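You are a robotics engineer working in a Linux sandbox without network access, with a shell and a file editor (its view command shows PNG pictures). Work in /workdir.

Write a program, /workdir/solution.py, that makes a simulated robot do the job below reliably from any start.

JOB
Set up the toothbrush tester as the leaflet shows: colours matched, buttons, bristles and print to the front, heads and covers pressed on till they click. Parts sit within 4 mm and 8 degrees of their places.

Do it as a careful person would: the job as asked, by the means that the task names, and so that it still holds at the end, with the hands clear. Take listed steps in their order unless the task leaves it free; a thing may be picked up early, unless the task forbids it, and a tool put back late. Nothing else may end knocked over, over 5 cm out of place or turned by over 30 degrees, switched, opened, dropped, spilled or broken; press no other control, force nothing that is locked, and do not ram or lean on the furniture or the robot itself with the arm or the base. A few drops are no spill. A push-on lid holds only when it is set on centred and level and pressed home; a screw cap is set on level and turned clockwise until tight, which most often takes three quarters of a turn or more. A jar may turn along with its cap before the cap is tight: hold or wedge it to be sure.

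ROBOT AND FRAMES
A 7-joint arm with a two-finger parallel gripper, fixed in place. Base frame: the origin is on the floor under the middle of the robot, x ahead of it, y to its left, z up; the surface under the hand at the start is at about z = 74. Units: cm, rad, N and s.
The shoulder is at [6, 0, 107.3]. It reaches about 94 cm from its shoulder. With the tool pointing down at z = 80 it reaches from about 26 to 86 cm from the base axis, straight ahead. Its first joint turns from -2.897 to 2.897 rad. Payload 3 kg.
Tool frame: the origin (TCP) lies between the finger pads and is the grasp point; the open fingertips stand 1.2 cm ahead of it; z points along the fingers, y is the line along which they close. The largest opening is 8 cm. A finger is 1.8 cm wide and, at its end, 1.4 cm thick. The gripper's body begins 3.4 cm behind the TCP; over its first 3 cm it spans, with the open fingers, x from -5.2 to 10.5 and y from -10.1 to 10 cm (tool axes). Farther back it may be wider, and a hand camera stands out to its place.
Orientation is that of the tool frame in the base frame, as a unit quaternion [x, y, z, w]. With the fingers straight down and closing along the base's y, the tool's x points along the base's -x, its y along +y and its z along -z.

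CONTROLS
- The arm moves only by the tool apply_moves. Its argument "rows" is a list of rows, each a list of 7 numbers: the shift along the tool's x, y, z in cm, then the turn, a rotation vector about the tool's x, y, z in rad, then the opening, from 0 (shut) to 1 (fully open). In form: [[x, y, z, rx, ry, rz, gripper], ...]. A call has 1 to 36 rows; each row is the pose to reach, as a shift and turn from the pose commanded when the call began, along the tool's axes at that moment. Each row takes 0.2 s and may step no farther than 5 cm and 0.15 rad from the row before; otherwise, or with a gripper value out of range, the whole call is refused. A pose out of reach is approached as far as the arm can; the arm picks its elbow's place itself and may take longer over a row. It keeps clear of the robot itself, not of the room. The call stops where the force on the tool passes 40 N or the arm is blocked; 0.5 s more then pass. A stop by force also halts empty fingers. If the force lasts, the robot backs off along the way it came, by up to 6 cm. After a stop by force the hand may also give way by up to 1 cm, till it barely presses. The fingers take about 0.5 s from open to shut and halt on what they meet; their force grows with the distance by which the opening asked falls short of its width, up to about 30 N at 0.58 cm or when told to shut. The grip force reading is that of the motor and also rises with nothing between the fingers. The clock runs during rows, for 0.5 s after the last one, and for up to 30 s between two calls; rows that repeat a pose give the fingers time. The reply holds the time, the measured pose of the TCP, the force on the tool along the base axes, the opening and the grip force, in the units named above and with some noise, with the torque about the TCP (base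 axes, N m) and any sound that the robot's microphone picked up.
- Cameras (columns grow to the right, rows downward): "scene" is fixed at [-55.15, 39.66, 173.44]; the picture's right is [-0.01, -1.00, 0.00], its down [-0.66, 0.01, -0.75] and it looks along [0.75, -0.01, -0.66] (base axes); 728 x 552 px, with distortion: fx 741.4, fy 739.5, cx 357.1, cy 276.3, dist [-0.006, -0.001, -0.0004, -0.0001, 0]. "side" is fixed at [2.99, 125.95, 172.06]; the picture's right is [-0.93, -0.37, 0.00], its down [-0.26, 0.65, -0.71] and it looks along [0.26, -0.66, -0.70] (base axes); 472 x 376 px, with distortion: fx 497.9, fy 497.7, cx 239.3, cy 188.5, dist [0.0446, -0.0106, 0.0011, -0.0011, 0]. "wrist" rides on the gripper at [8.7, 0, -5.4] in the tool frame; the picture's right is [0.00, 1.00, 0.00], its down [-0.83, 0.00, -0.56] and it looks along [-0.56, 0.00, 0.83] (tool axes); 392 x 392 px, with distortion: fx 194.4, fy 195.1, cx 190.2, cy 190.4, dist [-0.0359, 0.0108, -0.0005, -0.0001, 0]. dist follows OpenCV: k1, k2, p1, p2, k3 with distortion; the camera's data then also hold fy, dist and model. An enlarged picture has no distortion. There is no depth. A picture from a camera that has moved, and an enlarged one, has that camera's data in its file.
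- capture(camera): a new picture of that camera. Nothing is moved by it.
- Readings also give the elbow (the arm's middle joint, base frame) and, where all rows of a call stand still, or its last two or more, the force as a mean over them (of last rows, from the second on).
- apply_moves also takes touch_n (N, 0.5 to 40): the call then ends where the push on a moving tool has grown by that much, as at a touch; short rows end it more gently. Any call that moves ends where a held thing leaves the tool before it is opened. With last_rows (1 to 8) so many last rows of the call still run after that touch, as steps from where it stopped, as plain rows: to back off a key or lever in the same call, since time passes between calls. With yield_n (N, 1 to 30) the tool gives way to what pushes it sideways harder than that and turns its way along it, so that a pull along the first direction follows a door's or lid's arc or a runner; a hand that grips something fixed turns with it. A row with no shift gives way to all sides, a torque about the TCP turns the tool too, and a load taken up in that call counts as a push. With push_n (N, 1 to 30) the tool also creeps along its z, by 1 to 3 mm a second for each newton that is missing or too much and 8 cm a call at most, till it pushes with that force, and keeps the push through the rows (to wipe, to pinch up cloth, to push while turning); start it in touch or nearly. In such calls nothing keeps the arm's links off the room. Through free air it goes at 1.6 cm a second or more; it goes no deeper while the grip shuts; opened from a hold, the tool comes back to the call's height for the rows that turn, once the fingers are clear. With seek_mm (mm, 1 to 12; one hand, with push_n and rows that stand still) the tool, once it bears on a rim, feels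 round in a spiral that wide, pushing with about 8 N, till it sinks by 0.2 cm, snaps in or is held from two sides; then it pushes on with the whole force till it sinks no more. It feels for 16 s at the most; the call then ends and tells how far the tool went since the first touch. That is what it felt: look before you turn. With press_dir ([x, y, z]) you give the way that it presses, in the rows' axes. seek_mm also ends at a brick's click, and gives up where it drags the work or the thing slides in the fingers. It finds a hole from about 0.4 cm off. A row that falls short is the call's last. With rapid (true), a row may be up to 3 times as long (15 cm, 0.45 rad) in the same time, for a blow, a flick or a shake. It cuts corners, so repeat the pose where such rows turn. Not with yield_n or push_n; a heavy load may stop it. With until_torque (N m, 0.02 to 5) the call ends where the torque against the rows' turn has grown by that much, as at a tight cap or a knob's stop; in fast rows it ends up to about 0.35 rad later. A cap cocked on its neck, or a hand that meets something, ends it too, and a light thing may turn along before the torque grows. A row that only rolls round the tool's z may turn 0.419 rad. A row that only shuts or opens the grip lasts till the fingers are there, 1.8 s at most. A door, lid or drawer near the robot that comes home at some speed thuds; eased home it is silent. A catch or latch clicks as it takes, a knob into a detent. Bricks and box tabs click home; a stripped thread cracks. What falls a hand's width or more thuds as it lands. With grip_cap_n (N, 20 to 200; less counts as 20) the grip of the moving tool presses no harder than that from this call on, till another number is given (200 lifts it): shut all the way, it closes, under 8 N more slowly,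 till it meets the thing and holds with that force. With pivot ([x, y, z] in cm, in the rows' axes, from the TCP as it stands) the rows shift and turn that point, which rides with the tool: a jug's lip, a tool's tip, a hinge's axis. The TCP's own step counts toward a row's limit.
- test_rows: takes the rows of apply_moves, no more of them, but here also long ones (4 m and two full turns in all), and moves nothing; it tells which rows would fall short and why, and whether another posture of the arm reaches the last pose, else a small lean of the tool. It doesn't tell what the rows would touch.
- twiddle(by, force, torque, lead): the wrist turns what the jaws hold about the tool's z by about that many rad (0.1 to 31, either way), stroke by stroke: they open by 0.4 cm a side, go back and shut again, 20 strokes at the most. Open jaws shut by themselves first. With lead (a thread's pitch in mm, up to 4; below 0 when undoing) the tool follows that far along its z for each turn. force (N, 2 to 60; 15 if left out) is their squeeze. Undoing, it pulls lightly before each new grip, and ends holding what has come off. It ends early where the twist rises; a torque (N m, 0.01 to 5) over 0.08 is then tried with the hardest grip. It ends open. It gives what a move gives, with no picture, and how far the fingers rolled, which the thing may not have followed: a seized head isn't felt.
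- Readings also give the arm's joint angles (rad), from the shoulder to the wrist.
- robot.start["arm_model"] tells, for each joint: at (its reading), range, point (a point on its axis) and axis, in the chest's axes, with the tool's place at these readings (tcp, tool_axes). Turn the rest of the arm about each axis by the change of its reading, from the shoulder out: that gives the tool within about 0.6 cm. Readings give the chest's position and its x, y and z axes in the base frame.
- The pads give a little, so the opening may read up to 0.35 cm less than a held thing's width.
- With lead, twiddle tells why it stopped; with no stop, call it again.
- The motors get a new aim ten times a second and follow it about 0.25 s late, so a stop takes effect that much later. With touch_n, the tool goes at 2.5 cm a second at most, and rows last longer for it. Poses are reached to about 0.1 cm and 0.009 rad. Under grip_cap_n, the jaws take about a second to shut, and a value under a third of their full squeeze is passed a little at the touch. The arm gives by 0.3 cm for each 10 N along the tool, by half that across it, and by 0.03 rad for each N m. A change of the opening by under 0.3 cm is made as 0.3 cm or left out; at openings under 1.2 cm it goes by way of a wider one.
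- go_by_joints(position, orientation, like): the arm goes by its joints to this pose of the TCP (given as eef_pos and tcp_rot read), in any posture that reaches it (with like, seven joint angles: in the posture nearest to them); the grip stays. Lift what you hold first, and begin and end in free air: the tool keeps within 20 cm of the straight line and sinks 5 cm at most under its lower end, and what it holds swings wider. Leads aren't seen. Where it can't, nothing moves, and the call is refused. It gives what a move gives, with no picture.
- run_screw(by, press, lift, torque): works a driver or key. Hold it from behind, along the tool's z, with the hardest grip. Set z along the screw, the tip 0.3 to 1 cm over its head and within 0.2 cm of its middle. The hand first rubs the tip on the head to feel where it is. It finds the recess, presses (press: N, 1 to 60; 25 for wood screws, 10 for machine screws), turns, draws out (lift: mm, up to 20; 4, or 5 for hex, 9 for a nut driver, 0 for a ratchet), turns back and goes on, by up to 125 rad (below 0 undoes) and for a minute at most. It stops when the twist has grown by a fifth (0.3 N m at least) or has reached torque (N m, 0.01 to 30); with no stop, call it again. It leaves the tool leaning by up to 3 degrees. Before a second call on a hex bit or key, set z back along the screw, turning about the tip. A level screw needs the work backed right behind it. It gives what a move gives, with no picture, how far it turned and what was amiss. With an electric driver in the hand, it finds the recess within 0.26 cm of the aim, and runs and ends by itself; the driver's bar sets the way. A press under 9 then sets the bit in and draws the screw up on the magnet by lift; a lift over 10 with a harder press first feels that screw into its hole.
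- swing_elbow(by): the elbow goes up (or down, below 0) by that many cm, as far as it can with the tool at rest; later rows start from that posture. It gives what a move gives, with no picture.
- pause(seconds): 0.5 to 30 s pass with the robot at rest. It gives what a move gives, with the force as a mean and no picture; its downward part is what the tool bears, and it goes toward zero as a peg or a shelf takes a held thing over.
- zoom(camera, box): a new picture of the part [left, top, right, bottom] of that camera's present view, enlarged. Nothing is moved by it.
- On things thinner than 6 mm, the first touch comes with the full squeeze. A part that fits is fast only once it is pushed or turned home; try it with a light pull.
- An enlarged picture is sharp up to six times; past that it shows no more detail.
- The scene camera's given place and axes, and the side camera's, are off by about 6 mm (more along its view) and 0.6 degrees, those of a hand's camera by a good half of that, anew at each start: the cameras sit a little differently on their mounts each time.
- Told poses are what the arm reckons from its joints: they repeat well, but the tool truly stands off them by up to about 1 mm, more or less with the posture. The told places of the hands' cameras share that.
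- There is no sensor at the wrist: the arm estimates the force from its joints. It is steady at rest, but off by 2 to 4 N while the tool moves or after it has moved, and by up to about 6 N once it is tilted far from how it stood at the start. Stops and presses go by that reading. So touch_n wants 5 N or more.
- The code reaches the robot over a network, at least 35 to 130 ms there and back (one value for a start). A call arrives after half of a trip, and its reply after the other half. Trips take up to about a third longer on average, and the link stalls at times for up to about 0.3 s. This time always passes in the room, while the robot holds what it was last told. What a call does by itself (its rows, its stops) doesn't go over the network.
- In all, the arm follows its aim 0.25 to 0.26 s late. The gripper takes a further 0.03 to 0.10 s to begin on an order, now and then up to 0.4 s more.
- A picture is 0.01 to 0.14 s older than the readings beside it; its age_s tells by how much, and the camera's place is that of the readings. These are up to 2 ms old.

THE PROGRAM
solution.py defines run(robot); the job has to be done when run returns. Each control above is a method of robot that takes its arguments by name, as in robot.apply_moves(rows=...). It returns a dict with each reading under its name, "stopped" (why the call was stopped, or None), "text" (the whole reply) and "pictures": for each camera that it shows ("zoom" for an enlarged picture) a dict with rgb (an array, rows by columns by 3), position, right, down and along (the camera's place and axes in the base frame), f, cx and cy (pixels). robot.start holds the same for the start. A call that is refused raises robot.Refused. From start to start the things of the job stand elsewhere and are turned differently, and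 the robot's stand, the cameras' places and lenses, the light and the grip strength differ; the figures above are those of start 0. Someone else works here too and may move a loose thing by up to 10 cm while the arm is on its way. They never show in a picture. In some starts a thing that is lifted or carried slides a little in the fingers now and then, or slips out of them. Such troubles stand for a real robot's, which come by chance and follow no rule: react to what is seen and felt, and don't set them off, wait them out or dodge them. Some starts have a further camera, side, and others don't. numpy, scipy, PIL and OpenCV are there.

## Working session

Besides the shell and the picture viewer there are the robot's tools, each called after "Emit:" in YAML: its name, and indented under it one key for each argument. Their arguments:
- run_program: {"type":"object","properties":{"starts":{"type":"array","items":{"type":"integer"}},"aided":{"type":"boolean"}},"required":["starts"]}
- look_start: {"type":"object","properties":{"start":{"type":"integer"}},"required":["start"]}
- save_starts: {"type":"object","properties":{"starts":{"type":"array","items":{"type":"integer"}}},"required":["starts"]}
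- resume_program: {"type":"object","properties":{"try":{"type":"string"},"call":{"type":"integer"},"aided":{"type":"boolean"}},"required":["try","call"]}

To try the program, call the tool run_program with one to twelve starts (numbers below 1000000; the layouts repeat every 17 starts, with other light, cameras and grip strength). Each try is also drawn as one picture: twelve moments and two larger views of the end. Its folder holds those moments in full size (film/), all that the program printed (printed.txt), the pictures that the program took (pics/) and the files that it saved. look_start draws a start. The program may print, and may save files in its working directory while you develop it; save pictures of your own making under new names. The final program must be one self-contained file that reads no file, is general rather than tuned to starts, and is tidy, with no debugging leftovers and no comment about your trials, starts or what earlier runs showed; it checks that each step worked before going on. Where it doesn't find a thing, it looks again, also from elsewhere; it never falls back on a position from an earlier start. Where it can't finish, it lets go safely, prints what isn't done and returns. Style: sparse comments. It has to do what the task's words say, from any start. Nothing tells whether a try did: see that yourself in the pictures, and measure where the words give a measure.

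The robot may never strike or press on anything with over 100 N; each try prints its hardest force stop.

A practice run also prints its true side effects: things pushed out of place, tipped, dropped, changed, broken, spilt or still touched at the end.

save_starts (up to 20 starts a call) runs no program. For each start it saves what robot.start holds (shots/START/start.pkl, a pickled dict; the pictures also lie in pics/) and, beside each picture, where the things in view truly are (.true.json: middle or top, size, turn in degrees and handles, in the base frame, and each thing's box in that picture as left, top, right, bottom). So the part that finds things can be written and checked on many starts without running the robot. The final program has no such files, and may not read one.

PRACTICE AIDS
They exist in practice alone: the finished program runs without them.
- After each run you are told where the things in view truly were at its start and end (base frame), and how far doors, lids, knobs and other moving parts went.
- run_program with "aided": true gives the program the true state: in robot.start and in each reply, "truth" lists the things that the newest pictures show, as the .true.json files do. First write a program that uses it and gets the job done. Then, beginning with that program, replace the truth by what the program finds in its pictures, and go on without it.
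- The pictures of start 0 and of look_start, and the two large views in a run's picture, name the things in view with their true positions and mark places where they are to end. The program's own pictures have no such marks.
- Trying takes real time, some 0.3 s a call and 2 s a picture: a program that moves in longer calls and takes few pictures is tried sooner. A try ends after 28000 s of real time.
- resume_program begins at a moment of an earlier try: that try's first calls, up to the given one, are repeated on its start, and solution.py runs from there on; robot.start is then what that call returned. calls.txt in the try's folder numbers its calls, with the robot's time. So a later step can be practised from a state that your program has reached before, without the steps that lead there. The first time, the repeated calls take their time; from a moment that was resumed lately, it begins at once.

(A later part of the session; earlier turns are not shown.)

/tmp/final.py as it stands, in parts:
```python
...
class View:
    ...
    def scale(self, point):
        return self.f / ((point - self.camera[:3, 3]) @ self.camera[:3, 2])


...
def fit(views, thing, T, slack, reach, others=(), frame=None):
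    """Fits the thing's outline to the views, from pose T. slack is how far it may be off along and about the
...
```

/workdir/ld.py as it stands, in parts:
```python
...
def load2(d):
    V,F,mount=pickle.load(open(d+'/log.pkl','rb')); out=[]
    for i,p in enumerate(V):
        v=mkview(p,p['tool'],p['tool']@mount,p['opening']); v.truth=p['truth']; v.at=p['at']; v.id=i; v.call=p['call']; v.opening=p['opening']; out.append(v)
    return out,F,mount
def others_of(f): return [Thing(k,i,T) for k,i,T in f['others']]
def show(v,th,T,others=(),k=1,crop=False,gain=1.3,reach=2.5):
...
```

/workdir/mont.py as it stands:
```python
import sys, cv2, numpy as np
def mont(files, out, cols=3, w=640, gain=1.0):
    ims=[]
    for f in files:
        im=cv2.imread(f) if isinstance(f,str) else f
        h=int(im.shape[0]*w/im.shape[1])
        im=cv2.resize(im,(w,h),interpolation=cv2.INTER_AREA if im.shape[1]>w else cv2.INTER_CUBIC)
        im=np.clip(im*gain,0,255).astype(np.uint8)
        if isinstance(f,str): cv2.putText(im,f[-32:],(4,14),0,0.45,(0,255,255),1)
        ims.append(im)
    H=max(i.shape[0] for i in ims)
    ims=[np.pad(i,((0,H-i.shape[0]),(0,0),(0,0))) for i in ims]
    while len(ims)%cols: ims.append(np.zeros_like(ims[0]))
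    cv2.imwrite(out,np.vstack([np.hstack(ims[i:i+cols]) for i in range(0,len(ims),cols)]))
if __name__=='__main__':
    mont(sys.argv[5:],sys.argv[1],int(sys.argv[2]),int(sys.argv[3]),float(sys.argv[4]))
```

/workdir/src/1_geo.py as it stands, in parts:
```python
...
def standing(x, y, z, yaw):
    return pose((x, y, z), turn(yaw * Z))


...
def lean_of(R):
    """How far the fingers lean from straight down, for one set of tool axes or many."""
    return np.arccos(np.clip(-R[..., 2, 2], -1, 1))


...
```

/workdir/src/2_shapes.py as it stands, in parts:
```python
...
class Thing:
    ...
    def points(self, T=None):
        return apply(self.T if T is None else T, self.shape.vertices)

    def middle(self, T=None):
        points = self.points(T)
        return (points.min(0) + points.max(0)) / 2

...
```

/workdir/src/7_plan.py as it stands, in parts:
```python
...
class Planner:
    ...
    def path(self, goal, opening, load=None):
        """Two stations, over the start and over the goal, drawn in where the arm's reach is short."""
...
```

```bash
cd /workdir; cat runs/034_start325/out.txt | cut -c1-220 | sed -n 1,140p; ls runs/034_start325
```

```text
PLAN [(9, 11), (10, 11), (11, 3.5)]
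  calibrate 0.27 [-0.4  -0.23  0.54] [ 0.18  0.15 -0.13] err [-0.12 -0.03  0.11] yaw 0.2 tilt 0.0/0 
  stock cradle err [-0.76 -0.14  0.  ] yaw -86.0 tilt 0.0/0 share 1.00 v5
TAKE cradle call 41 t 70.2
  sight cradle True err [-0.13 -0.    0.  ] yaw 0.1 tilt 0.0/0 share 1.00 v12
  sight cradle True err [-0.2   0.02  0.  ] yaw 0.2 tilt 0.0/0 share 1.00 v13
  grasp [-0.   -0.03  2.5 ] yaw 90 lean 0.25 opening 3.92 share 1.00 v13
  held True op 3.92 slip [ 0.02 -0.05 -0.  ] [ 0.02 -0.03 -0.03] err [-0.12 -0.04 -0.03] yaw 0.2 tilt 0.1/0 share 0.94 v14
MOUNT cradle call 53 t 100.5
   [54] {} uv [-21.9   9.7  10.8] F [0.7, 2.8, -0.6] op 0.0 in row 9: the held thing left the tool 
the cradle slipped out
SURVEY call 54
  stock  share 1.00 v19
TAKE cradle call 72 t 132.1
  examined err [-0.04 -0.08  0.1 ] yaw -0.6 tilt 1.8/0 up [-0.03 -0.01  1.  ] uv [-21.7 -13.1   1.7] share 1.00 v22
  sight cradle True err [-0.05 -0.09  0.1 ] yaw -0.4 tilt 1.8/0 share 0.89 v23
  grasp [-0.   -0.01  2.56] yaw 90 lean 0.01 opening 3.92 share 1.00 v23
  held True op 3.92 slip [-0.01 -0.09  0.09] [-1.76  0.21 -0.09] err [-0.05 -0.07  0.01] yaw -0.4 tilt 0.3/0 share 1.00 v24
MOUNT cradle call 90 t 171.1
  held True op 3.92 slip [-0.01 -0.09  0.09] [-1.78  0.23 -0.11] err [-0.04 -0.04  0.05] yaw 0.3 tilt 0.1/0 share 0.96 v25
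  sight plinth True err [-0.09 -0.01  0.09] yaw 0.0 tilt 0.0/0 share 0.88 v26
  held True op 3.92 slip [-0.01 -0.09  0.09] [-1.81  0.27 -0.15] err [-0.07 -0.07  0.05] yaw -0.2 tilt 0.2/0 share 0.99 v27
  sight plinth True err [-0.12 -0.06  0.13] yaw 0.2 tilt 0.0/0 share 0.91 v28
  held True op 3.92 slip [ 0.01 -0.1   0.04] [-1.55 -0.67  0.35] err [-0.07 -0.03  0.06] yaw -0.2 tilt 1.0/0 share 0.97 v29
  push True F [ 0.8 -0.6 11.9] short 0.08 
  sight cradle True err [-0.04  0.05  0.01] yaw 0.3 tilt 0.1/0 share 1.00 v30
  CONFIRMED cradle err [-0.04  0.05  0.01] yaw 0.3 tilt 0.1/0 share 1.00 v30
TAKE cradle call 104 t 188.9
  sight cradle True err [-0.09  0.04  0.  ] yaw 0.7 tilt 0.0/0 share 1.00 v31
  grasp [-0.    0.02  2.61] yaw -90 lean 0.25 opening 3.92 share 1.00 v31
  held True op 3.92 slip [ 0.02 -0.05 -0.01] [ 0.03 -0.09 -0.03] err [-0.16  0.01 -0.03] yaw 0.7 tilt 0.1/0 share 1.00 v32
MOUNT cradle call 113 t 205.0
  held True op 3.92 slip [ 0.04 -0.05 -0.01] [ 0.04 -0.13 -0.04] err [-0.08 -0.04 -0.03] yaw -0.0 tilt 0.4/0 share 0.95 v33
  sight plinth True err [-0.03 -0.06  0.15] yaw 0.2 tilt 0.0/0 share 0.94 v34
  held True op 3.92 slip [ 0.05 -0.05 -0.02] [ 0.06 -0.22 -0.1 ] err [-0.07 -0.01 -0.02] yaw 0.5 tilt 0.2/0 share 1.00 v35
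  sight plinth True err [-0.01 -0.01  0.14] yaw 0.2 tilt 0.0/0 share 0.90 v36
   [121] {'touch_n': 11} uv [-0.1 -1.1  4.9] F [-0.2, -0.4, 0.3] op 3.92 in row 14: TOUCH 
  push True F [-0.2 -0.4  0.3] short 0.04 
  sight cradle True err [-0.05 -0.04  0.04] yaw 0.1 tilt 0.1/0 share 1.00 v37
  CONFIRMED cradle err [-0.05 -0.04  0.04] yaw 0.1 tilt 0.1/0 share 1.00 v37
TAKE cradle call 125 t 222.0
  sight cradle True err [-0.02  0.02  0.  ] yaw 0.6 tilt 0.0/0 share 1.00 v38
  grasp [-0.    0.02  2.61] yaw -90 lean 0.25 opening 3.92 share 1.00 v38
  held True op 3.92 slip [ 0.05 -0.05  0.02] [-0.01  0.03 -0.12] err [-0.11 -0.   -0.03] yaw -0.3 tilt 0.2/0 share 0.98 v39
MOUNT cradle call 133 t 234.4
  held True op 3.92 slip [ 0.06 -0.05  0.02] [-0.07  0.05 -0.14] err [-0.07 -0.02 -0.02] yaw 0.1 tilt 0.5/1 share 0.92 v40
  sight plinth True err [-0.01 -0.02  0.16] yaw 0.2 tilt 0.0/0 share 0.97 v41
  held True op 3.92 slip [ 0.07 -0.06  0.01] [-0.13 -0.01 -0.19] err [-0.05  0.02  0.06] yaw 0.1 tilt 0.2/0 share 1.00 v42
  sight plinth True err [ 0.03 -0.02  0.12] yaw 0.0 tilt 0.0/0 share 0.83 v43
   [141] {'touch_n': 11} uv [ 7.7 -1.1  4.9] F [0.6, 2.0, 1.4] op 3.92 in row 13: TOUCH 
  push True F [0.6 2.  1.4] short 0.05 
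  sight cradle True err [0.01 0.07 0.04] yaw 0.2 tilt 0.2/0 share 1.00 v44
  CONFIRMED cradle err [0.01 0.07 0.04] yaw 0.2 tilt 0.2/0 share 1.00 v44
TAKE teal handle call 145 t 249.3
  sight teal handle True err [-0.1  -0.03  0.  ] yaw 0.2 tilt 0.0/0 share 0.92 v45
  grasp [ 0.   -0.03 11.96] yaw -90 lean 0.00 opening 2.32 share 0.92 v45
  held True op 2.32 slip [-0.   -0.06 -0.02] [-0.54  0.12  0.07] err [-0.   -0.06  0.06] yaw 0.1 tilt 0.3/1 share 0.99 v46
MOUNT teal handle call 153 t 264.3
  held True op 2.32 slip [-0.01 -0.07 -0.02] [-0.69  0.15 -0.04] err [-0.07 -0.04 -0.01] yaw 0.1 tilt 0.2/0 share 0.99 v47
  sight cradle True err [-0.05  0.03  0.01] yaw 0.2 tilt 0.1/0 share 1.00 v48
  held True op 2.32 slip [-0.01 -0.07 -0.02] [-0.65  0.13 -0.11] err [-0.04 -0.06 -0.  ] yaw 0.1 tilt 0.4/1 share 0.98 v49
  sight cradle True err [-0.06  0.03  0.01] yaw 0.3 tilt 0.1/0 share 1.00 v50
  held True op 2.32 slip [ 0.   -0.07 -0.02] [-0.63  0.26 -0.17] err [-0.02 -0.01  0.02] yaw 0.1 tilt 0.2/0 share 0.97 v51
  push True F [-0.4 -0.2  6.4] short 0.01 
  sight teal handle True err [-0.06  0.05  0.  ] yaw -0.1 tilt 0.1/0 share 0.93 v52
  CONFIRMED teal handle err [-0.06  0.05  0.  ] yaw -0.1 tilt 0.1/0 share 0.93 v52
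TAKE pink handle call 167 t 282.7
  sight pink handle True err [-0.07 -0.06  0.  ] yaw 0.2 tilt 0.0/0 share 0.95 v53
  grasp [ 0.   -0.04 12.04] yaw -90 lean 0.00 opening 2.32 share 0.95 v53
  held True op 2.32 slip [-0.01 -0.06 -0.02] [0.22 0.1  0.09] err [-0.04 -0.03 -0.03] yaw 0.2 tilt 0.2/0 share 1.00 v54
MOUNT pink handle call 176 t 296.8
  held True op 2.32 slip [-0.01 -0.06 -0.02] [0.22 0.11 0.11] err [-0.03 -0.05  0.04] yaw 0.1 tilt 0.3/0 share 1.00 v55
  sight cradle True err [-0.06 -0.02  0.04] yaw 0.1 tilt 0.1/0 share 1.00 v56
  held True op 2.32 slip [-0.01 -0.06 -0.02] [0.19 0.12 0.18] err [-0.09  0.    0.06] yaw 0.1 tilt 0.3/0 share 0.97 v57
  sight cradle True err [-0.09 -0.02  0.04] yaw 0.1 tilt 0.1/0 share 1.00 v58
  held True op 2.32 slip [ 0.   -0.06 -0.03] [0.19 0.17 0.2 ] err [-0.03  0.01  0.05] yaw -0.0 tilt 0.1/0 share 0.99 v59
  push True F [2.1 1.4 7.7] short 0.00 
  sight pink handle True err [-0.05  0.02  0.  ] yaw -0.1 tilt 0.1/0 share 0.95 v60
  CONFIRMED pink handle err [-0.05  0.02  0.  ] yaw -0.1 tilt 0.1/0 share 0.95 v60
TAKE black handle call 191 t 315.3
  sight black handle True err [-0.03 -0.01 -0.  ] yaw 0.3 tilt 0.0/0 share 0.84 v61
  grasp [-0.    0.02 11.96] yaw -90 lean 0.00 opening 2.32 share 0.84 v61
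  held True op 2.32 slip [-0.   -0.06 -0.02] [-0.07  0.09 -0.12] err [-0.03 -0.04 -0.03] yaw 0.3 tilt 0.2/0 share 0.95 v62
MOUNT black handle call 200 t 331.2
  held True op 2.32 slip [-0.   -0.07 -0.02] [-0.11  0.1  -0.06] err [-0.03  0.06  0.05] yaw -0.3 tilt 0.1/0 share 0.96 v63
  sight cradle True err [-0.01  0.09  0.04] yaw 0.2 tilt 0.2/0 share 1.00 v64
  held True op 2.32 slip [-0.   -0.06 -0.02] [-0.06  0.08 -0.15] err [-0.08 -0.01  0.05] yaw 0.2 tilt 0.2/0 share 0.94 v65
  sight cradle True err [-0.03  0.06  0.04] yaw 0.2 tilt 0.2/0 share 1.00 v66
  held True op 2.32 slip [ 0.   -0.06 -0.02] [-0.14  0.15 -0.08] err [0.04 0.03 0.01] yaw 0.1 tilt 0.2/0 share 0.94 v67
  push True F [-0.3 -0.9  7.7] short -0.02 
  sight black handle True err [-0.07  0.02 -0.01] yaw 0.1 tilt 0.1/0 share 0.85 v68
  CONFIRMED black handle err [-0.07  0.02 -0.01] yaw 0.1 tilt 0.1/0 share 0.85 v68
TAKE teal head call 215 t 351.5
  sight teal head True err [ 0.03  0.15 -0.05] yaw 0.9 tilt 0.0/0 share 0.98 v69
  limbs gap 10.7 dev 1.6 q [ 0.26  0.41 -0.14  2.35  0.15  0.39 -0.77]
  grasp [ 0.   -0.04  4.87] yaw -90 lean 0.00 opening 0.84 share 0.98 v69
  held True op 0.84 slip [ 0.09 -0.08 -0.09] [-1.4  -0.17  0.61] err [ 0.01 -0.    0.03] yaw 0.5 tilt 1.5/1 share 0.99 v70
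MOUNT teal head call 224 t 367.2
   [228] {} uv [ -6.1 -12.2   9.5] F [1.5, -0.7, 0.0] op 0.0 in row 16: the held thing left the tool 
the teal head slipped out
SURVEY call 228
  stock teal head err [-0.57 -0.22  0.1 ] yaw -87.0 tilt 90.0/91 share 1.00 v75
TAKE teal head call 247 t 407.9
  examined err [-0.12 -0.07  0.07] yaw -94.3 tilt 87.2/91 up [-0.68  0.73  0.05] uv [ -6.5 -19.5   0.8] share 0.65 v78
  sight teal head True err [-0.05  0.06  0.07] yaw -92.8 tilt 87.2/91 share 0.71 v79
  grasp [-0.66  0.71  5.  ] yaw 133 lean 1.07 opening 0.67 share 0.71 v79
  held True op 0.67 slip [ 0.03 -0.04  0.02] [0.02 0.01 0.95] err [-0.06 -0.04  0.05] yaw -45.5 tilt 87.2/91 share 0.97 v80
MOUNT teal head call 268 t 460.8
  held True op 0.67 slip [-0.21 -0.53  0.3 ] [-25.56   4.33 -11.45] err [-0.08  0.03 -0.06] yaw 79.7 tilt 66.2/65 share 0.91 v81
  held True op 0.58 slip [-0.22 -0.53  0.31] [-25.5    4.6  -12.77] err [-0.04 -0.01  0.14] yaw 76.6 tilt 1.5/2 share 0.96 v82
  sight teal handle True err [-0.12  0.07  0.05] yaw -0.1 tilt 0.1/0 share 0.99 v83
   [281] {'touch_n': 11} uv [-8.3 -0.  23. ] F [2.1, 1.8, -1.2] op 0.58 in row 19: TOUCH 
   [288] {} uv [-8.2 -0.1 21.6] F [2.9, 1.9, -1.7] op 0.0 in row 4: the held thing left the tool 
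  push False F [ 2.5  4.  -0.4] short -2.36 
   !! teal toothbrush handle [33.5, 37.6, 85.9] -45.0 -> [32.5, 38.7, 89.2] -42.0 tilt 8 uv [-9.4 -1.1 15.2]
   !! teal brush head [33.4, 37.6, 95.0] -122.0 -> [33.2, 37.8, 98.2] -119.0 tilt 8 uv [-8.2 -1.3 24.2]
  sight teal head False err [ 0.12 -0.28 -3.19] yaw 74.0 tilt 0.0/7 share 0.24 v84
   !! teal toothbrush handle [32.6, 38.6, 89.2] -42.0 -> [24.6, 23.5, 75.3] -131.0 tilt 90 uv [ -4.2 -17.5   1.3]
   !! teal brush head [33.2, 37.8, 98.2] -119.0 -> [31.5, 17.5, 75.2] 49.0 tilt 90 uv [  4.9 -16.8   1.2]
   [300] {} uv [-7.4 -1.9 33.9] F [1.2, 2.4, -0.5] op 1.71  thud, thud
the teal head is not in its place
SURVEY call 308
  stock teal head err [-5.86  5.26  0.34] yaw -19.0 tilt 74.5/90; pink cover err [-0.43  0.52  0.05] yaw -40.5 tilt 0.0/0 share 1.00 v92
TAKE teal head call 328 t 566.7
the teal head is not where it seemed to be
SURVEY call 340
  stock teal head err [-8.76  7.76  0.51] yaw 161.0 tilt 106.0/90; pink cover err [-0.43  0.52  0.05] yaw -40.5 tilt 0.0/0 share 1.00 v100
TAKE teal head call 359 t 628.8
the teal head is not where it seemed to be
SURVEY call 371
  stock teal head err [-7.36  6.76  0.51] yaw 161.0 tilt 106.0/90 share 1.00 v108
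TAKE teal head call 389 t 689.6
the teal head is not where it seemed to be
SURVEY call 401
  stock teal head err [-4.05  4.    2.25] yaw -34.0 tilt 0.0/90 share 1.00 v116
TAKE teal head call 420 t 751.5
the teal head is not where it seemed to be
SURVEY call 432
  stock teal head err [-9.79  9.2   0.34] yaw -169.0 tilt 74.5/90; pink cover err [-0.55  0.63  0.05] yaw -40.5 tilt 0.0/0 share 1.00 v124
TAKE teal head call 451 t 814.1
calls.txt
film
film.png
log.pkl
out.txt
pics
printed.txt
q.pkl
solution.py
```

```bash
cd /workdir; cat > /tmp/a.py <<'E'
import sys; sys.path.insert(0,'/workdir')
from ld import *
V,F,m=load2('runs/034_start325')
fs=[f for f in F if f['views']==[76,77,78]]
print(len(fs))
best=fs[-1]
for f in fs:
    T=f['T']; print(f"{f['share']:.2f}", 'up',T[:3,2],'front',-T[:3,1],'mid',Thing('head','teal',T).middle(),'| start front',-f['T0'][:3,1], f['T0'][:3,2])
f=max(fs,key=lambda f:f['share'])
th=Thing('head','teal',f['T'])
ims=[]
for k in range(4):
    r=fit([V[i] for i in (76,77,78)],th,f['T']@standing(0,0,0,k*np.pi/2),(0.5,0.5,0.5,0.2,0.2,0.2),0.4,others_of(f))
    print(k,r.share,r.met,r.missed,-r.T[:3,1],th.points(r.T)[:,2].min())
    ims+=[show(V[i],th,r.T,others_of(f),crop=True) for i in (76,77,78)]
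cv2.imwrite('v/a.png',np.vstack([np.hstack(ims[3*k:3*k+3]) for k in range(4)]))
E
python /tmp/a.py | cut -c1-200
```

```text
68
0.54 up [ 0.744  0.668 -0.011] front [-0.009 -0.007 -1.   ] mid [21.425 23.69  74.859] | start front [ 0.001  0.001 -1.   ] [0.707 0.707 0.001]
0.50 up [0.761 0.648 0.042] front [ 0.02   0.041 -0.999] mid [21.391 23.714 74.728] | start front [ 0.001  0.001 -1.   ] [0.707 0.707 0.001]
0.52 up [0.761 0.647 0.044] front [ 0.04   0.022 -0.999] mid [21.388 23.712 74.71 ] | start front [ 0.001  0.001 -1.   ] [0.707 0.707 0.001]
0.52 up [ 0.742  0.67  -0.024] front [-0.67   0.742  0.016] mid [21.465 23.913 75.013] | start front [-0.707  0.707 -0.   ] [0.707 0.707 0.001]
0.53 up [ 0.746  0.666 -0.01 ] front [ 0.071 -0.064  0.995] mid [21.336 23.77  74.772] | start front [-0.001 -0.001  1.   ] [0.707 0.707 0.001]
0.64 up [ 0.743  0.669 -0.02 ] front [ 0.669 -0.743  0.015] mid [21.632 23.702 75.006] | start front [ 0.707 -0.707  0.   ] [0.707 0.707 0.001]
0.26 up [-0.79  -0.613 -0.012] front [ 0.027 -0.015 -1.   ] mid [23.021 25.07  74.887] | start front [ 0.001  0.001 -1.   ] [-0.707 -0.707 -0.001]
0.28 up [-0.812 -0.584 -0.012] front [ 0.584 -0.812 -0.019] mid [22.974 24.849 74.906] | start front [ 0.707 -0.707 -0.   ] [-0.707 -0.707 -0.001]
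0.24 up [-0.787 -0.616 -0.016] front [-0.002 -0.022  1.   ] mid [23.073 25.121 75.004] | start front [-0.001 -0.001  1.   ] [-0.707 -0.707 -0.001]
0.18 up [-0.681 -0.732  0.022] front [-0.732  0.681  0.021] mid [23.236 25.671 74.872] | start front [-0.707  0.707  0.   ] [-0.707 -0.707 -0.001]
0.34 up [-0.735 -0.606  0.306] front [-0.215 -0.221 -0.951] mid [21.753 23.875 75.145] | start front [-0.189 -0.189 -0.964] [-0.681 -0.681  0.267]
0.31 up [-0.795 -0.598  0.101] front [ 0.602 -0.798  0.022] mid [21.636 23.807 74.771] | start front [ 0.707 -0.707 -0.   ] [-0.681 -0.681  0.267]
0.28 up [-0.745 -0.616  0.254] front [0.217 0.136 0.967] mid [21.763 23.913 75.424] | start front [0.189 0.189 0.964] [-0.681 -0.681  0.267]
0.38 up [-0.692 -0.654  0.305] front [-0.683  0.73   0.015] mid [21.632 23.899 75.214] | start front [-0.707  0.707  0.   ] [-0.681 -0.681  0.267]
0.34 up [ 0.709  0.671 -0.217] front [-0.162 -0.145 -0.976] mid [20.775 23.196 74.97 ] | start front [-0.189 -0.189 -0.964] [ 0.681  0.681 -0.267]
0.37 up [ 0.708  0.685 -0.171] front [-0.689  0.723  0.048] mid [20.979 23.567 75.012] | start front [-0.707  0.707 -0.   ] [ 0.681  0.681 -0.267]
0.35 up [ 0.729  0.669 -0.145] front [0.133 0.069 0.989] mid [20.745 23.171 75.179] | start front [0.189 0.189 0.964] [ 0.681  0.681 -0.267]
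0.33 up [ 0.74   0.654 -0.157] front [ 0.667 -0.744  0.042] mid [20.95  23.148 75.237] | start front [ 0.707 -0.707  0.   ] [ 0.681  0.681 -0.267]
0.17 up [-0.032  0.017  0.999] front [ 0.117 -0.993  0.021] mid [20.753 23.106 77.469] | start front [-0. -1. -0.] [0. 0. 1.]
0.18 up [-0.03   0.022  0.999] front [0.995 0.095 0.028] mid [20.768 23.21  77.306] | start front [ 1. -0. -0.] [0. 0. 1.]
0.20 up [-0.012 -0.027  1.   ] front [-0.076  0.997  0.026] mid [20.723 23.177 77.231] | start front [ 0.  1. -0.] [0. 0. 1.]
0.19 up [ 0.037 -0.021  0.999] front [-0.997 -0.069  0.036] mid [20.746 23.259 77.478] | start front [-1.  0. -0.] [0. 0. 1.]
0.54 up [ 0.738  0.673 -0.043] front [-0.033 -0.027 -0.999] mid [21.437 23.698 74.86 ] | start front [-0.195 -0.195 -0.961] [ 0.68   0.68  -0.276]
0.52 up [ 0.74   0.672 -0.033] front [-0.671  0.741  0.025] mid [21.463 23.912 75.015] | start front [-0.707  0.707 -0.   ] [ 0.68   0.68  -0.276]
0.45 up [ 0.724  0.685 -0.084] front [0.108 0.009 0.994] mid [21.364 23.734 74.941] | start front [0.195 0.195 0.961] [ 0.68   0.68  -0.276]
0.64 up [ 0.741  0.671 -0.03 ] front [ 0.671 -0.741  0.019] mid [21.641 23.706 75.018] | start front [ 0.707 -0.707  0.   ] [ 0.68   0.68  -0.276]
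0.30 up [-0.773 -0.603  0.198] front [-0.112 -0.178 -0.978] mid [22.814 24.824 74.678] | start front [-0.195 -0.195 -0.961] [-0.68  -0.68   0.276]
0.32 up [-0.807 -0.567  0.165] front [ 0.574 -0.819 -0.009] mid [22.618 24.58  74.648] | start front [ 0.707 -0.707 -0.   ] [-0.68  -0.68   0.276]
0.27 up [-0.757 -0.612  0.227] front [0.2   0.113 0.973] mid [22.737 24.849 74.878] | start front [0.195 0.195 0.961] [-0.68  -0.68   0.276]
0.23 up [-0.636 -0.721  0.274] front [-0.749  0.662  0.002] mid [23.094 25.541 74.54 ] | start front [-0.707  0.707  0.   ] [-0.68  -0.68   0.276]
0.64 up [ 0.742  0.669 -0.024] front [ 0.67  -0.742  0.022] mid [21.637 23.704 75.009] | start front [ 0.671 -0.741  0.019] [ 0.741  0.671 -0.03 ]
0.50 up [0.761 0.648 0.04 ] front [ 0.031  0.026 -0.999] mid [21.39  23.713 74.726] | start front [ 0.001  0.001 -1.   ] [0.707 0.707 0.001]
0.50 up [0.761 0.648 0.04 ] front [ 0.031  0.026 -0.999] mid [21.39  23.713 74.726] | start front [ 0.001  0.001 -1.   ] [0.707 0.707 0.001]
0.52 up [ 0.742  0.67  -0.023] front [-0.67   0.742  0.016] mid [21.463 23.911 75.013] | start front [-0.707  0.707 -0.   ] [0.707 0.707 0.001]
0.53 up [ 0.746  0.666 -0.011] front [ 0.072 -0.064  0.995] mid [21.335 23.77  74.769] | start front [-0.001 -0.001  1.   ] [0.707 0.707 0.001]
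0.64 up [ 0.744  0.668 -0.019] front [ 0.669 -0.743  0.017] mid [21.632 23.703 74.998] | start front [ 0.707 -0.707  0.   ] [0.707 0.707 0.001]
0.35 up [-0.775 -0.632  0.035] front [-0.064  0.024 -0.998] mid [21.722 23.922 74.752] | start front [ 0.001  0.001 -1.   ] [-0.707 -0.707 -0.001]
0.31 up [-0.807 -0.591 -0.004] front [ 0.591 -0.806 -0.044] mid [21.614 23.782 74.844] | start front [ 0.707 -0.707 -0.   ] [-0.707 -0.707 -0.001]
0.35 up [-0.771 -0.637  0.008] front [ 0.04  -0.036  0.999] mid [21.724 23.906 74.877] | start front [-0.001 -0.001  1.   ] [-0.707 -0.707 -0.001]
0.37 up [-0.74  -0.672  0.03 ] front [-0.671  0.74   0.047] mid [21.6   23.784 74.774] | start front [-0.707  0.707  0.   ] [-0.707 -0.707 -0.001]
0.27 up [-0.743 -0.628  0.23 ] front [-0.16  -0.167 -0.973] mid [21.757 23.878 74.904] | start front [-0.189 -0.189 -0.964] [-0.681 -0.681  0.267]
0.31 up [-0.797 -0.599  0.074] front [ 0.601 -0.8   -0.009] mid [21.584 23.836 74.732] | start front [ 0.707 -0.707 -0.   ] [-0.681 -0.681  0.267]
0.30 up [-0.746 -0.619  0.245] front [0.209 0.132 0.969] mid [21.745 23.9   75.425] | start front [0.189 0.189 0.964] [-0.681 -0.681  0.267]
0.37 up [-0.693 -0.654  0.304] front [-0.683  0.73   0.016] mid [21.634 23.899 75.214] | start front [-0.707  0.707  0.   ] [-0.681 -0.681  0.267]
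0.53 up [ 0.738  0.673 -0.042] front [-0.027 -0.033 -0.999] mid [21.436 23.698 74.861] | start front [-0.189 -0.189 -0.964] [ 0.681  0.681 -0.267]
0.51 up [ 0.74   0.672 -0.034] front [-0.671  0.741  0.026] mid [21.463 23.912 75.014] | start front [-0.707  0.707 -0.   ] [ 0.681  0.681 -0.267]
0.46 up [ 0.717  0.69  -0.101] front [0.114 0.028 0.993] mid [21.39  23.714 75.024] | start front [0.189 0.189 0.964] [ 0.681  0.681 -0.267]
0.64 up [ 0.741  0.67  -0.03 ] front [ 0.671 -0.741  0.018] mid [21.642 23.706 75.018] | start front [ 0.707 -0.707  0.   ] [ 0.681  0.681 -0.267]
0.18 up [0.008 0.036 0.999] front [ 0.202 -0.979  0.033] mid [21.149 23.704 77.291] | start front [-0. -1. -0.] [0. 0. 1.]
0.17 up [-0.016  0.001  1.   ] front [0.996 0.083 0.016] mid [21.159 23.675 77.37 ] | start front [ 1. -0. -0.] [0. 0. 1.]
0.20 up [ 0.006 -0.023  1.   ] front [0.017 1.    0.023] mid [21.099 23.65  77.369] | start front [ 0.  1. -0.] [0. 0. 1.]
0.20 up [ 0.006 -0.075  0.997] front [-0.995  0.096  0.014] mid [21.219 23.849 77.641] | start front [-1.  0. -0.] [0. 0. 1.]
0.53 up [ 0.737  0.674 -0.043] front [-0.039 -0.022 -0.999] mid [21.437 23.697 74.861] | start front [-0.195 -0.195 -0.961] [ 0.68   0.68  -0.276]
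0.51 up [ 0.74   0.672 -0.034] front [-0.671  0.741  0.022] mid [21.464 23.912 75.014] | start front [-0.707  0.707 -0.   ] [ 0.68   0.68  -0.276]
0.51 up [ 0.737  0.674 -0.047] front [ 0.104 -0.044  0.994] mid [21.344 23.758 74.81 ] | start front [0.195 0.195 0.961] [ 0.68   0.68  -0.276]
0.65 up [ 0.741  0.67  -0.03 ] front [ 0.671 -0.741  0.019] mid [21.641 23.706 75.018] | start front [ 0.707 -0.707  0.   ] [ 0.68   0.68  -0.276]
0.32 up [-0.726 -0.651  0.222] front [-0.142 -0.174 -0.975] mid [21.732 23.901 74.872] | start front [-0.195 -0.195 -0.961] [-0.68  -0.68   0.276]
0.32 up [-0.796 -0.6    0.08 ] front [ 0.602 -0.799 -0.004] mid [21.581 23.841 74.715] | start front [ 0.707 -0.707 -0.   ] [-0.68  -0.68   0.276]
0.32 up [-0.747 -0.617  0.249] front [0.208 0.14  0.968] mid [21.734 23.882 75.364] | start front [0.195 0.195 0.961] [-0.68  -0.68   0.276]
0.38 up [-0.691 -0.655  0.305] front [-0.684  0.729  0.014] mid [21.63  23.9   75.201] | start front [-0.707  0.707  0.   ] [-0.68  -0.68   0.276]
0.58 up [0.756 0.654 0.024] front [ 0.654 -0.756  0.02 ] mid [21.595 23.727 74.785] | start front [ 0.671 -0.741  0.019] [ 0.741  0.67  -0.03 ]
0.59 up [0.762 0.646 0.049] front [ 0.469 -0.498 -0.73 ] mid [21.532 23.744 74.776] | start front [ 0.468 -0.548 -0.693] [ 0.741  0.67  -0.03 ]
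0.55 up [ 0.741  0.671 -0.03 ] front [ 0.085 -0.139 -0.987] mid [21.443 23.71  74.827] | start front [-0.009 -0.034 -0.999] [ 0.741  0.67  -0.03 ]
0.53 up [ 0.74   0.671 -0.03 ] front [-0.469  0.484 -0.739] mid [21.473 23.855 74.799] | start front [-0.481  0.5   -0.72 ] [ 0.741  0.67  -0.03 ]
0.52 up [ 0.741  0.671 -0.025] front [-0.67   0.742  0.023] mid [21.463 23.913 75.01 ] | start front [-0.671  0.741 -0.019] [ 0.741  0.67  -0.03 ]
0.46 up [0.763 0.645 0.052] front [-0.45   0.471  0.759] mid [21.423 23.864 74.986] | start front [-0.468  0.548  0.693] [ 0.741  0.67  -0.03 ]
0.55 up [ 0.744  0.668 -0.021] front [ 0.112 -0.092  0.989] mid [21.348 23.775 74.774] | start front [0.009 0.034 0.999] [ 0.741  0.67  -0.03 ]
0.52 up [ 0.747  0.665 -0.005] front [ 0.469 -0.522  0.713] mid [21.475 23.791 74.815] | start front [ 0.481 -0.5    0.72 ] [ 0.741  0.67  -0.03 ]
0 0.58 174 126 [ 0.654 -0.756  0.02 ] 74.04084133285409
1 0.549645390070922 155 127 [ 0.085 -0.139 -0.987] 73.88766857442121
2 0.5157894736842106 147 138 [-0.67   0.742  0.023] 74.2618041663982
3 0.5525525525525525 184 149 [ 0.112 -0.092  0.989] 73.98871882758162
```

View /workdir/v/a.png

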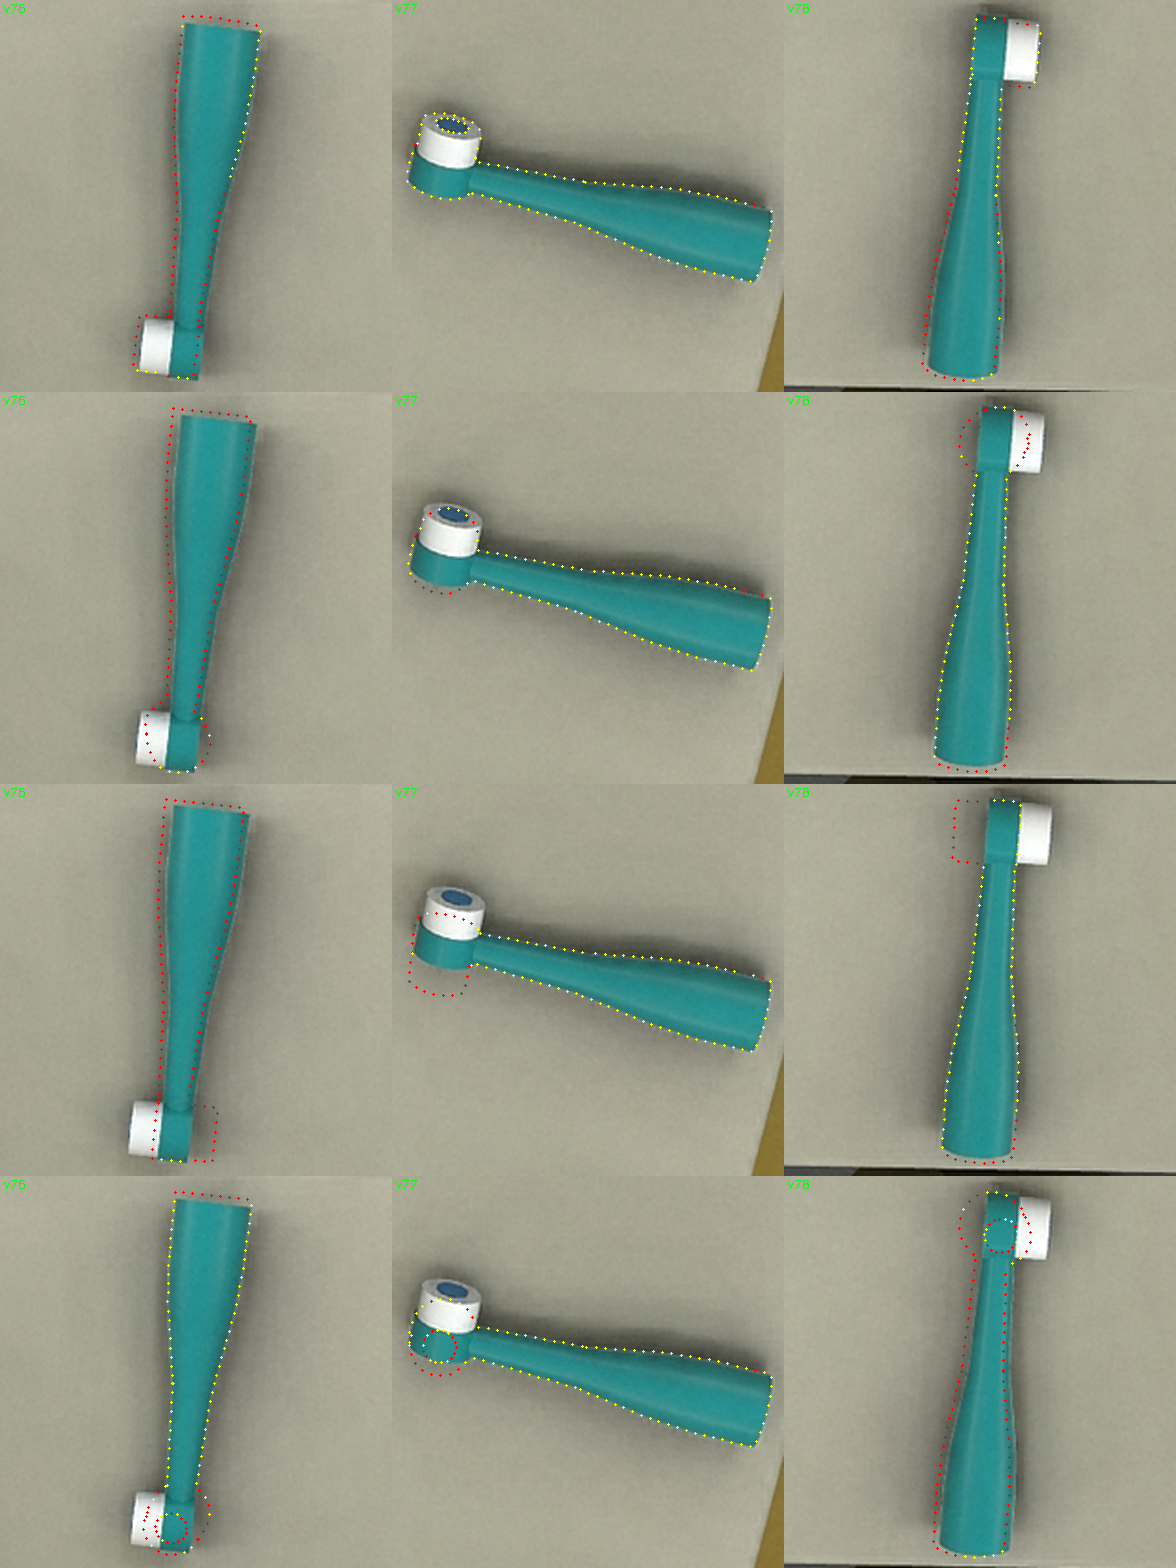

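```bash
cd /workdir; cat > /tmp/a.py <<'E'
import sys; sys.path.insert(0,'/workdir')
from ld import *
V,F,m=load2('runs/034_start325')
fs=[f for f in F if f['views']==[76,77,78]]
f=max(fs,key=lambda f:f['share'])
th=Thing('head','teal',f['T'])
for i in (76,77,78,79):
    v=V[i]; t=[t for k,ink,t in v.truth if (k,ink)==('head','teal')][0]
    r=fit([v],th,f['T'],(0.3,0.3,0.001,0.05,0.05,0.05),0.4)
    print(i,t,'\n   ',round(r.share,2),th.middle(r.T),v.scale(th.middle()),v.at[:3,3],np.degrees(lean_of(v.at)))
E
python /tmp/a.py | cut -c1-400; grep -c . runs/034_start325/calls.txt; sed -n 255,300p runs/034_start325/calls.txt | cut -c1-200
```

```text
76 {'name': 'teal brush head', 'centre': [21.7, 23.9, 74.7], 'size': [1.4, 1.6, 6.9], 'yaw': -138.0, 'tilt': 91, 'foot_top_z': [73.9, 75.4]} 
    0.92 [21.569 23.805 74.984] 28.47738717434118 [23.69 26.62 87.  ] 18.17163201293189
77 {'name': 'teal brush head', 'centre': [21.7, 23.9, 74.7], 'size': [1.4, 1.6, 6.9], 'yaw': -138.0, 'tilt': 91, 'foot_top_z': [73.9, 75.4]} 
    0.95 [21.613 23.68  75.017] 27.963765276010754 [ 26.78  19.56 104.1 ] 1.1680076278718687
78 {'name': 'teal brush head', 'centre': [21.7, 23.9, 74.7], 'size': [1.4, 1.6, 6.9], 'yaw': -138.0, 'tilt': 91, 'foot_top_z': [73.9, 75.4]} 
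    0.97 [21.69  23.751 74.966] 27.2576245059811 [ 22.75  25.39 104.82] 9.807249339396392
79 {'name': 'teal brush head', 'centre': [21.7, 23.9, 74.7], 'size': [1.4, 1.6, 6.9], 'yaw': -138.0, 'tilt': 91, 'foot_top_z': [73.9, 75.4]} 
    0.87 [21.534 23.74  74.938] 45.615477722449675 [22.67 24.84 81.84] 25.695533942813782
1736
255 430.2 s apply_moves
256 431.3 s go_by_joints
257 431.4 s zoom
258 445.2 s apply_moves
259 446.8 s apply_moves
260 448.1 s go_by_joints
261 449.4 s go_by_joints
262 452.0 s apply_moves
263 452.1 s zoom
264 453.2 s apply_moves
265 456.4 s apply_moves
266 458.4 s apply_moves
267 460.8 s apply_moves
268 460.9 s zoom
269 463.3 s apply_moves
270 464.5 s apply_moves
271 466.9 s apply_moves
272 467.0 s zoom
273 479.2 s apply_moves
274 482.2 s apply_moves
275 483.0 s go_by_joints
276 484.0 s apply_moves
277 485.2 s apply_moves
278 485.3 s zoom
279 485.5 s zoom
280 486.9 s apply_moves
281 491.4 s apply_moves
282 492.8 s apply_moves
283 494.2 s apply_moves
284 495.6 s apply_moves
285 497.1 s apply_moves
286 498.4 s apply_moves
287 499.9 s apply_moves
288 500.9 s apply_moves
289 502.3 s apply_moves
290 503.8 s apply_moves
291 505.2 s apply_moves
292 506.6 s apply_moves
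293 508.0 s apply_moves
294 509.4 s apply_moves
295 510.8 s apply_moves
296 511.6 s apply_moves
297 513.2 s apply_moves
298 515.6 s apply_moves
299 515.7 s zoom
300 523.8 s apply_moves
```

```bash
cd /workdir; grep -H "slipped out" runs/02[5-9]*/out.txt runs/03*/out.txt runs/032*/printed.txt runs/033*/printed.txt 2>/dev/null | sed 's/:the / /; s/ slipped out//; s#runs/##; s#/[a-z]*.txt##' | awk '{a[$1]=a[$1]", "$2" "$3} END{for(k in a) print k a[k]}' | sort; grep -l "FORCED" runs/0[23]*/out.txt | sed 's#runs/##; s#_.*##' | sort | uniq -c; cat tp.py; cat ed.py
```

```text
025_start239, black cover
025_start247, cradle , pink cover, pink cover, pink cover, card 
025_start249, black cover
027_start250, card 
027_start251, card 
027_start252, card 
027_start253, cradle , card 
027_start254, card 
027_start255, card 
027_start256, black cover, card , card 
027_start257, cradle , card , card 
029_start250, card 
029_start251, card 
029_start252, card 
029_start253, teal cover, card 
029_start255, card 
030_start302, cradle , pink head, card 
030_start307, cradle , card 
031_start317, black cover
033_start1010, teal cover
033_start1014, teal cover, teal cover, black cover
033_start1015, teal cover, teal cover, black cover, card 
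034_start323, teal cover, pink cover, black cover
034_start324, teal cover, pink cover, black cover, black cover
034_start325, cradle , teal head, pink head
034_start331, black handle, teal cover, teal cover, pink cover, pink cover, black cover
034_start334, teal cover, pink cover, black cover
034_start335, teal cover, pink cover, black cover
      8 023
      8 024
      8 027
      5 029
      5 034
# offline planner test with perfect perception
from ld import *
import traceback,ld,sys,time,io,contextlib
L=pickle.load(open('layouts.pkl','rb'))
class Fake(Job):
    def __init__(s,n,verbose=False):
        st=pickle.load(open(f'shots/{n}/start.pkl','rb'))
        class R:
            start=st; Refused=KeyboardInterrupt
        s.arm=a=Arm(R); s.eye=Eye.__new__(Eye); s.eye.arm=a; s.eye.shoot=lambda *x,**k:None; s.eye.wide=lambda *x:None
        s.table=t=Table(); s.planner=Planner(a,t); s.plinth=t.plinth; s.held=s.grip=None; s.attempts=0; s.log=[]; s.first_bearing=a.bearing(a.at)
        pool=list(L[n])
        for th in [t.plinth,t.leaflet,*t.holders.values(),*t.parts]:
            x=[p for p in pool if p[:2]==(th.kind,th.ink)][0]; pool=[p for p in pool if p is not x]; th.T=x[2].copy()
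        for k in range(3):
            c,h,e,o=t.parts[k:12:3]; c.base,c.seat=t.plinth,(POCKETS[k],-1.2,2.3); h.base,h.seat=c,(0,0,2.2); e.base,e.seat=h,(0,0,13.); o.base,o.seat=e,(0,-.3,5.1)
        t.parts[-1].base,t.parts[-1].seat=t.plinth,(0,4.6,1.2)
        first=[(x,x.T) for x in t.known()]
        def bare(p):
            q=apply(inverse(t.plinth.T),p); ok=(q[:,1]>-23)&(abs(q[:,0])<68)&(q[:,1]<30)
            for x in t.known():
                if x is not s.held and x.kind not in SYMMETRY: ok&=~x.hides(np.r_[x.middle()[:2],300],p*(1,1,0)+73.9*Z)
            return ok
        t.bare=bare; t.edge=t.plinth.T@pose(-23.5*Y)
        def follow(poses,**o):
            for T in poses[::2]+poses[-1:]:
                if a.solve(T) is None: s.log.append('UNREACH'+(':'+'<'.join(f.name for f in traceback.extract_stack()[-2:-6:-1])+str(apply(inverse(t.plinth.T),T[:3,3]).round())+str(round(lean_of(T),2)) if os.environ.get('U') else '')); break
            a.at=poses[-1].copy(); a.aim=a.at.copy(); a.opening=max(a.width,s.want); return True
        def byj(T,like): a.at=T.copy(); a.aim=T.copy(); s.log.append('JOINTS'); return True
        a.follow=follow; s.want=0; a.raise_elbow=lambda:True; a.by_joints=byj
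    def approach(s,p,d):
        g=Job.approach(s,p,d); s.want=g.width; s.log.append(f'{p.ink[0]}{p.kind[:3]}'+(f'[{g.T[0,3]:.0f},{angle(g.T[:3,2],-Z):.2f}{"" if g.cost<2 else "!"}]' if p.kind=='card' else '')+('n' if g.play<1 else '')+('s' if g.skew else '')+(' t%.2f'%angle(g.T[:3,2],-Z) if angle(g.T[:3,2],-Z)>.3 and p.kind!='card' else '')+(' gap%.1f'%s.planner.elbow_room(g.tool(p.T),s.planner.surfaces(p)) if s.planner.elbow_room(g.tool(p.T),s.planner.surfaces(p))<4 else '')); return g
    def sight(s,*a): return True
    def sight_held(s): s.check_grip(); return True
    def examine(s,p): s.views_of(p,3,3)
    def clicked(s): return True
    def survey(s): s.log.append('SURVEY'); s.withdraw(); n=len(s.overview()); s.log+=['FEWVIEWS']*(n<5)
    def prepare(s): s.arm.through([shifted(s.arm.at,max(0,TABLE+40-s.arm.at[2,3])*Z)]); n=len(s.overview()); s.log+=['FEWVIEWS']*(n<5)
    def set_down(s,p,T): s.log.append('DOWN%s'%apply(inverse(s.plinth.T),T[:3,3])[:2].round()); Job.set_down(s,p,T); p.T=T; s.last=T
    def let_go(s):
        p=s.held; s.want=0; Job.let_go(s)
        if p.kind in SYMMETRY and p.T[2,3]<TABLE+4 and p.fallen:
            R=p.T[:3,:3]; k=np.argmax(abs(R[2])); d=R[:,k]*np.sign(R[2,k]); w=np.cross(d,Z); T=p.resting(turn(w/max(norm(w),1e-9)*angle(d,Z))@R); p.T=shifted(T,(p.middle()-p.middle(T))*(1,1,0))
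    def put(s): pass
    def regrip(s,c,T): Job.regrip(s,c,T); g=inverse(s.grip); s.log.append(f'RE[{g[0,3]:.0f},{angle(g[:3,2],-Z):.2f}]')
    def drag(s,p,*a): s.log.append('DRAG'+p.name); s.want=0; Job.drag(s,p,*a)
    def confirm(s,p,*a):
        p.T=s.goal(p); p.done=True
        if p.kind=='card': s.views_of(p,1,3)
if __name__=='__main__':
    for n in map(int,sys.argv[1:]) if sys.argv[1:] else range(17):
        t0=time.time(); j=Fake(n); o=io.StringIO()
        with contextlib.redirect_stdout(o): j.work()
        print(n,f'{time.time()-t0:.0f}s',*[x for x in j.log if len(x)!=4 or x.isupper()],'|',o.getvalue().strip().replace('\n','; ')[:200],flush=True)
def sub(f,a,b,cnt=1):
    f='/workdir/src/'+f if '/' not in f else f
    s=open(f).read(); assert a in s,(f,a); open(f,'w').write(s.replace(a,b,cnt))
def between(f,a,b,new):
    f='/workdir/src/'+f if '/' not in f else f
    s=open(f).read(); i=s.index(a); j=s.index(b,i) if b else len(s); open(f,'w').write(s[:i]+new+s[j:])
```

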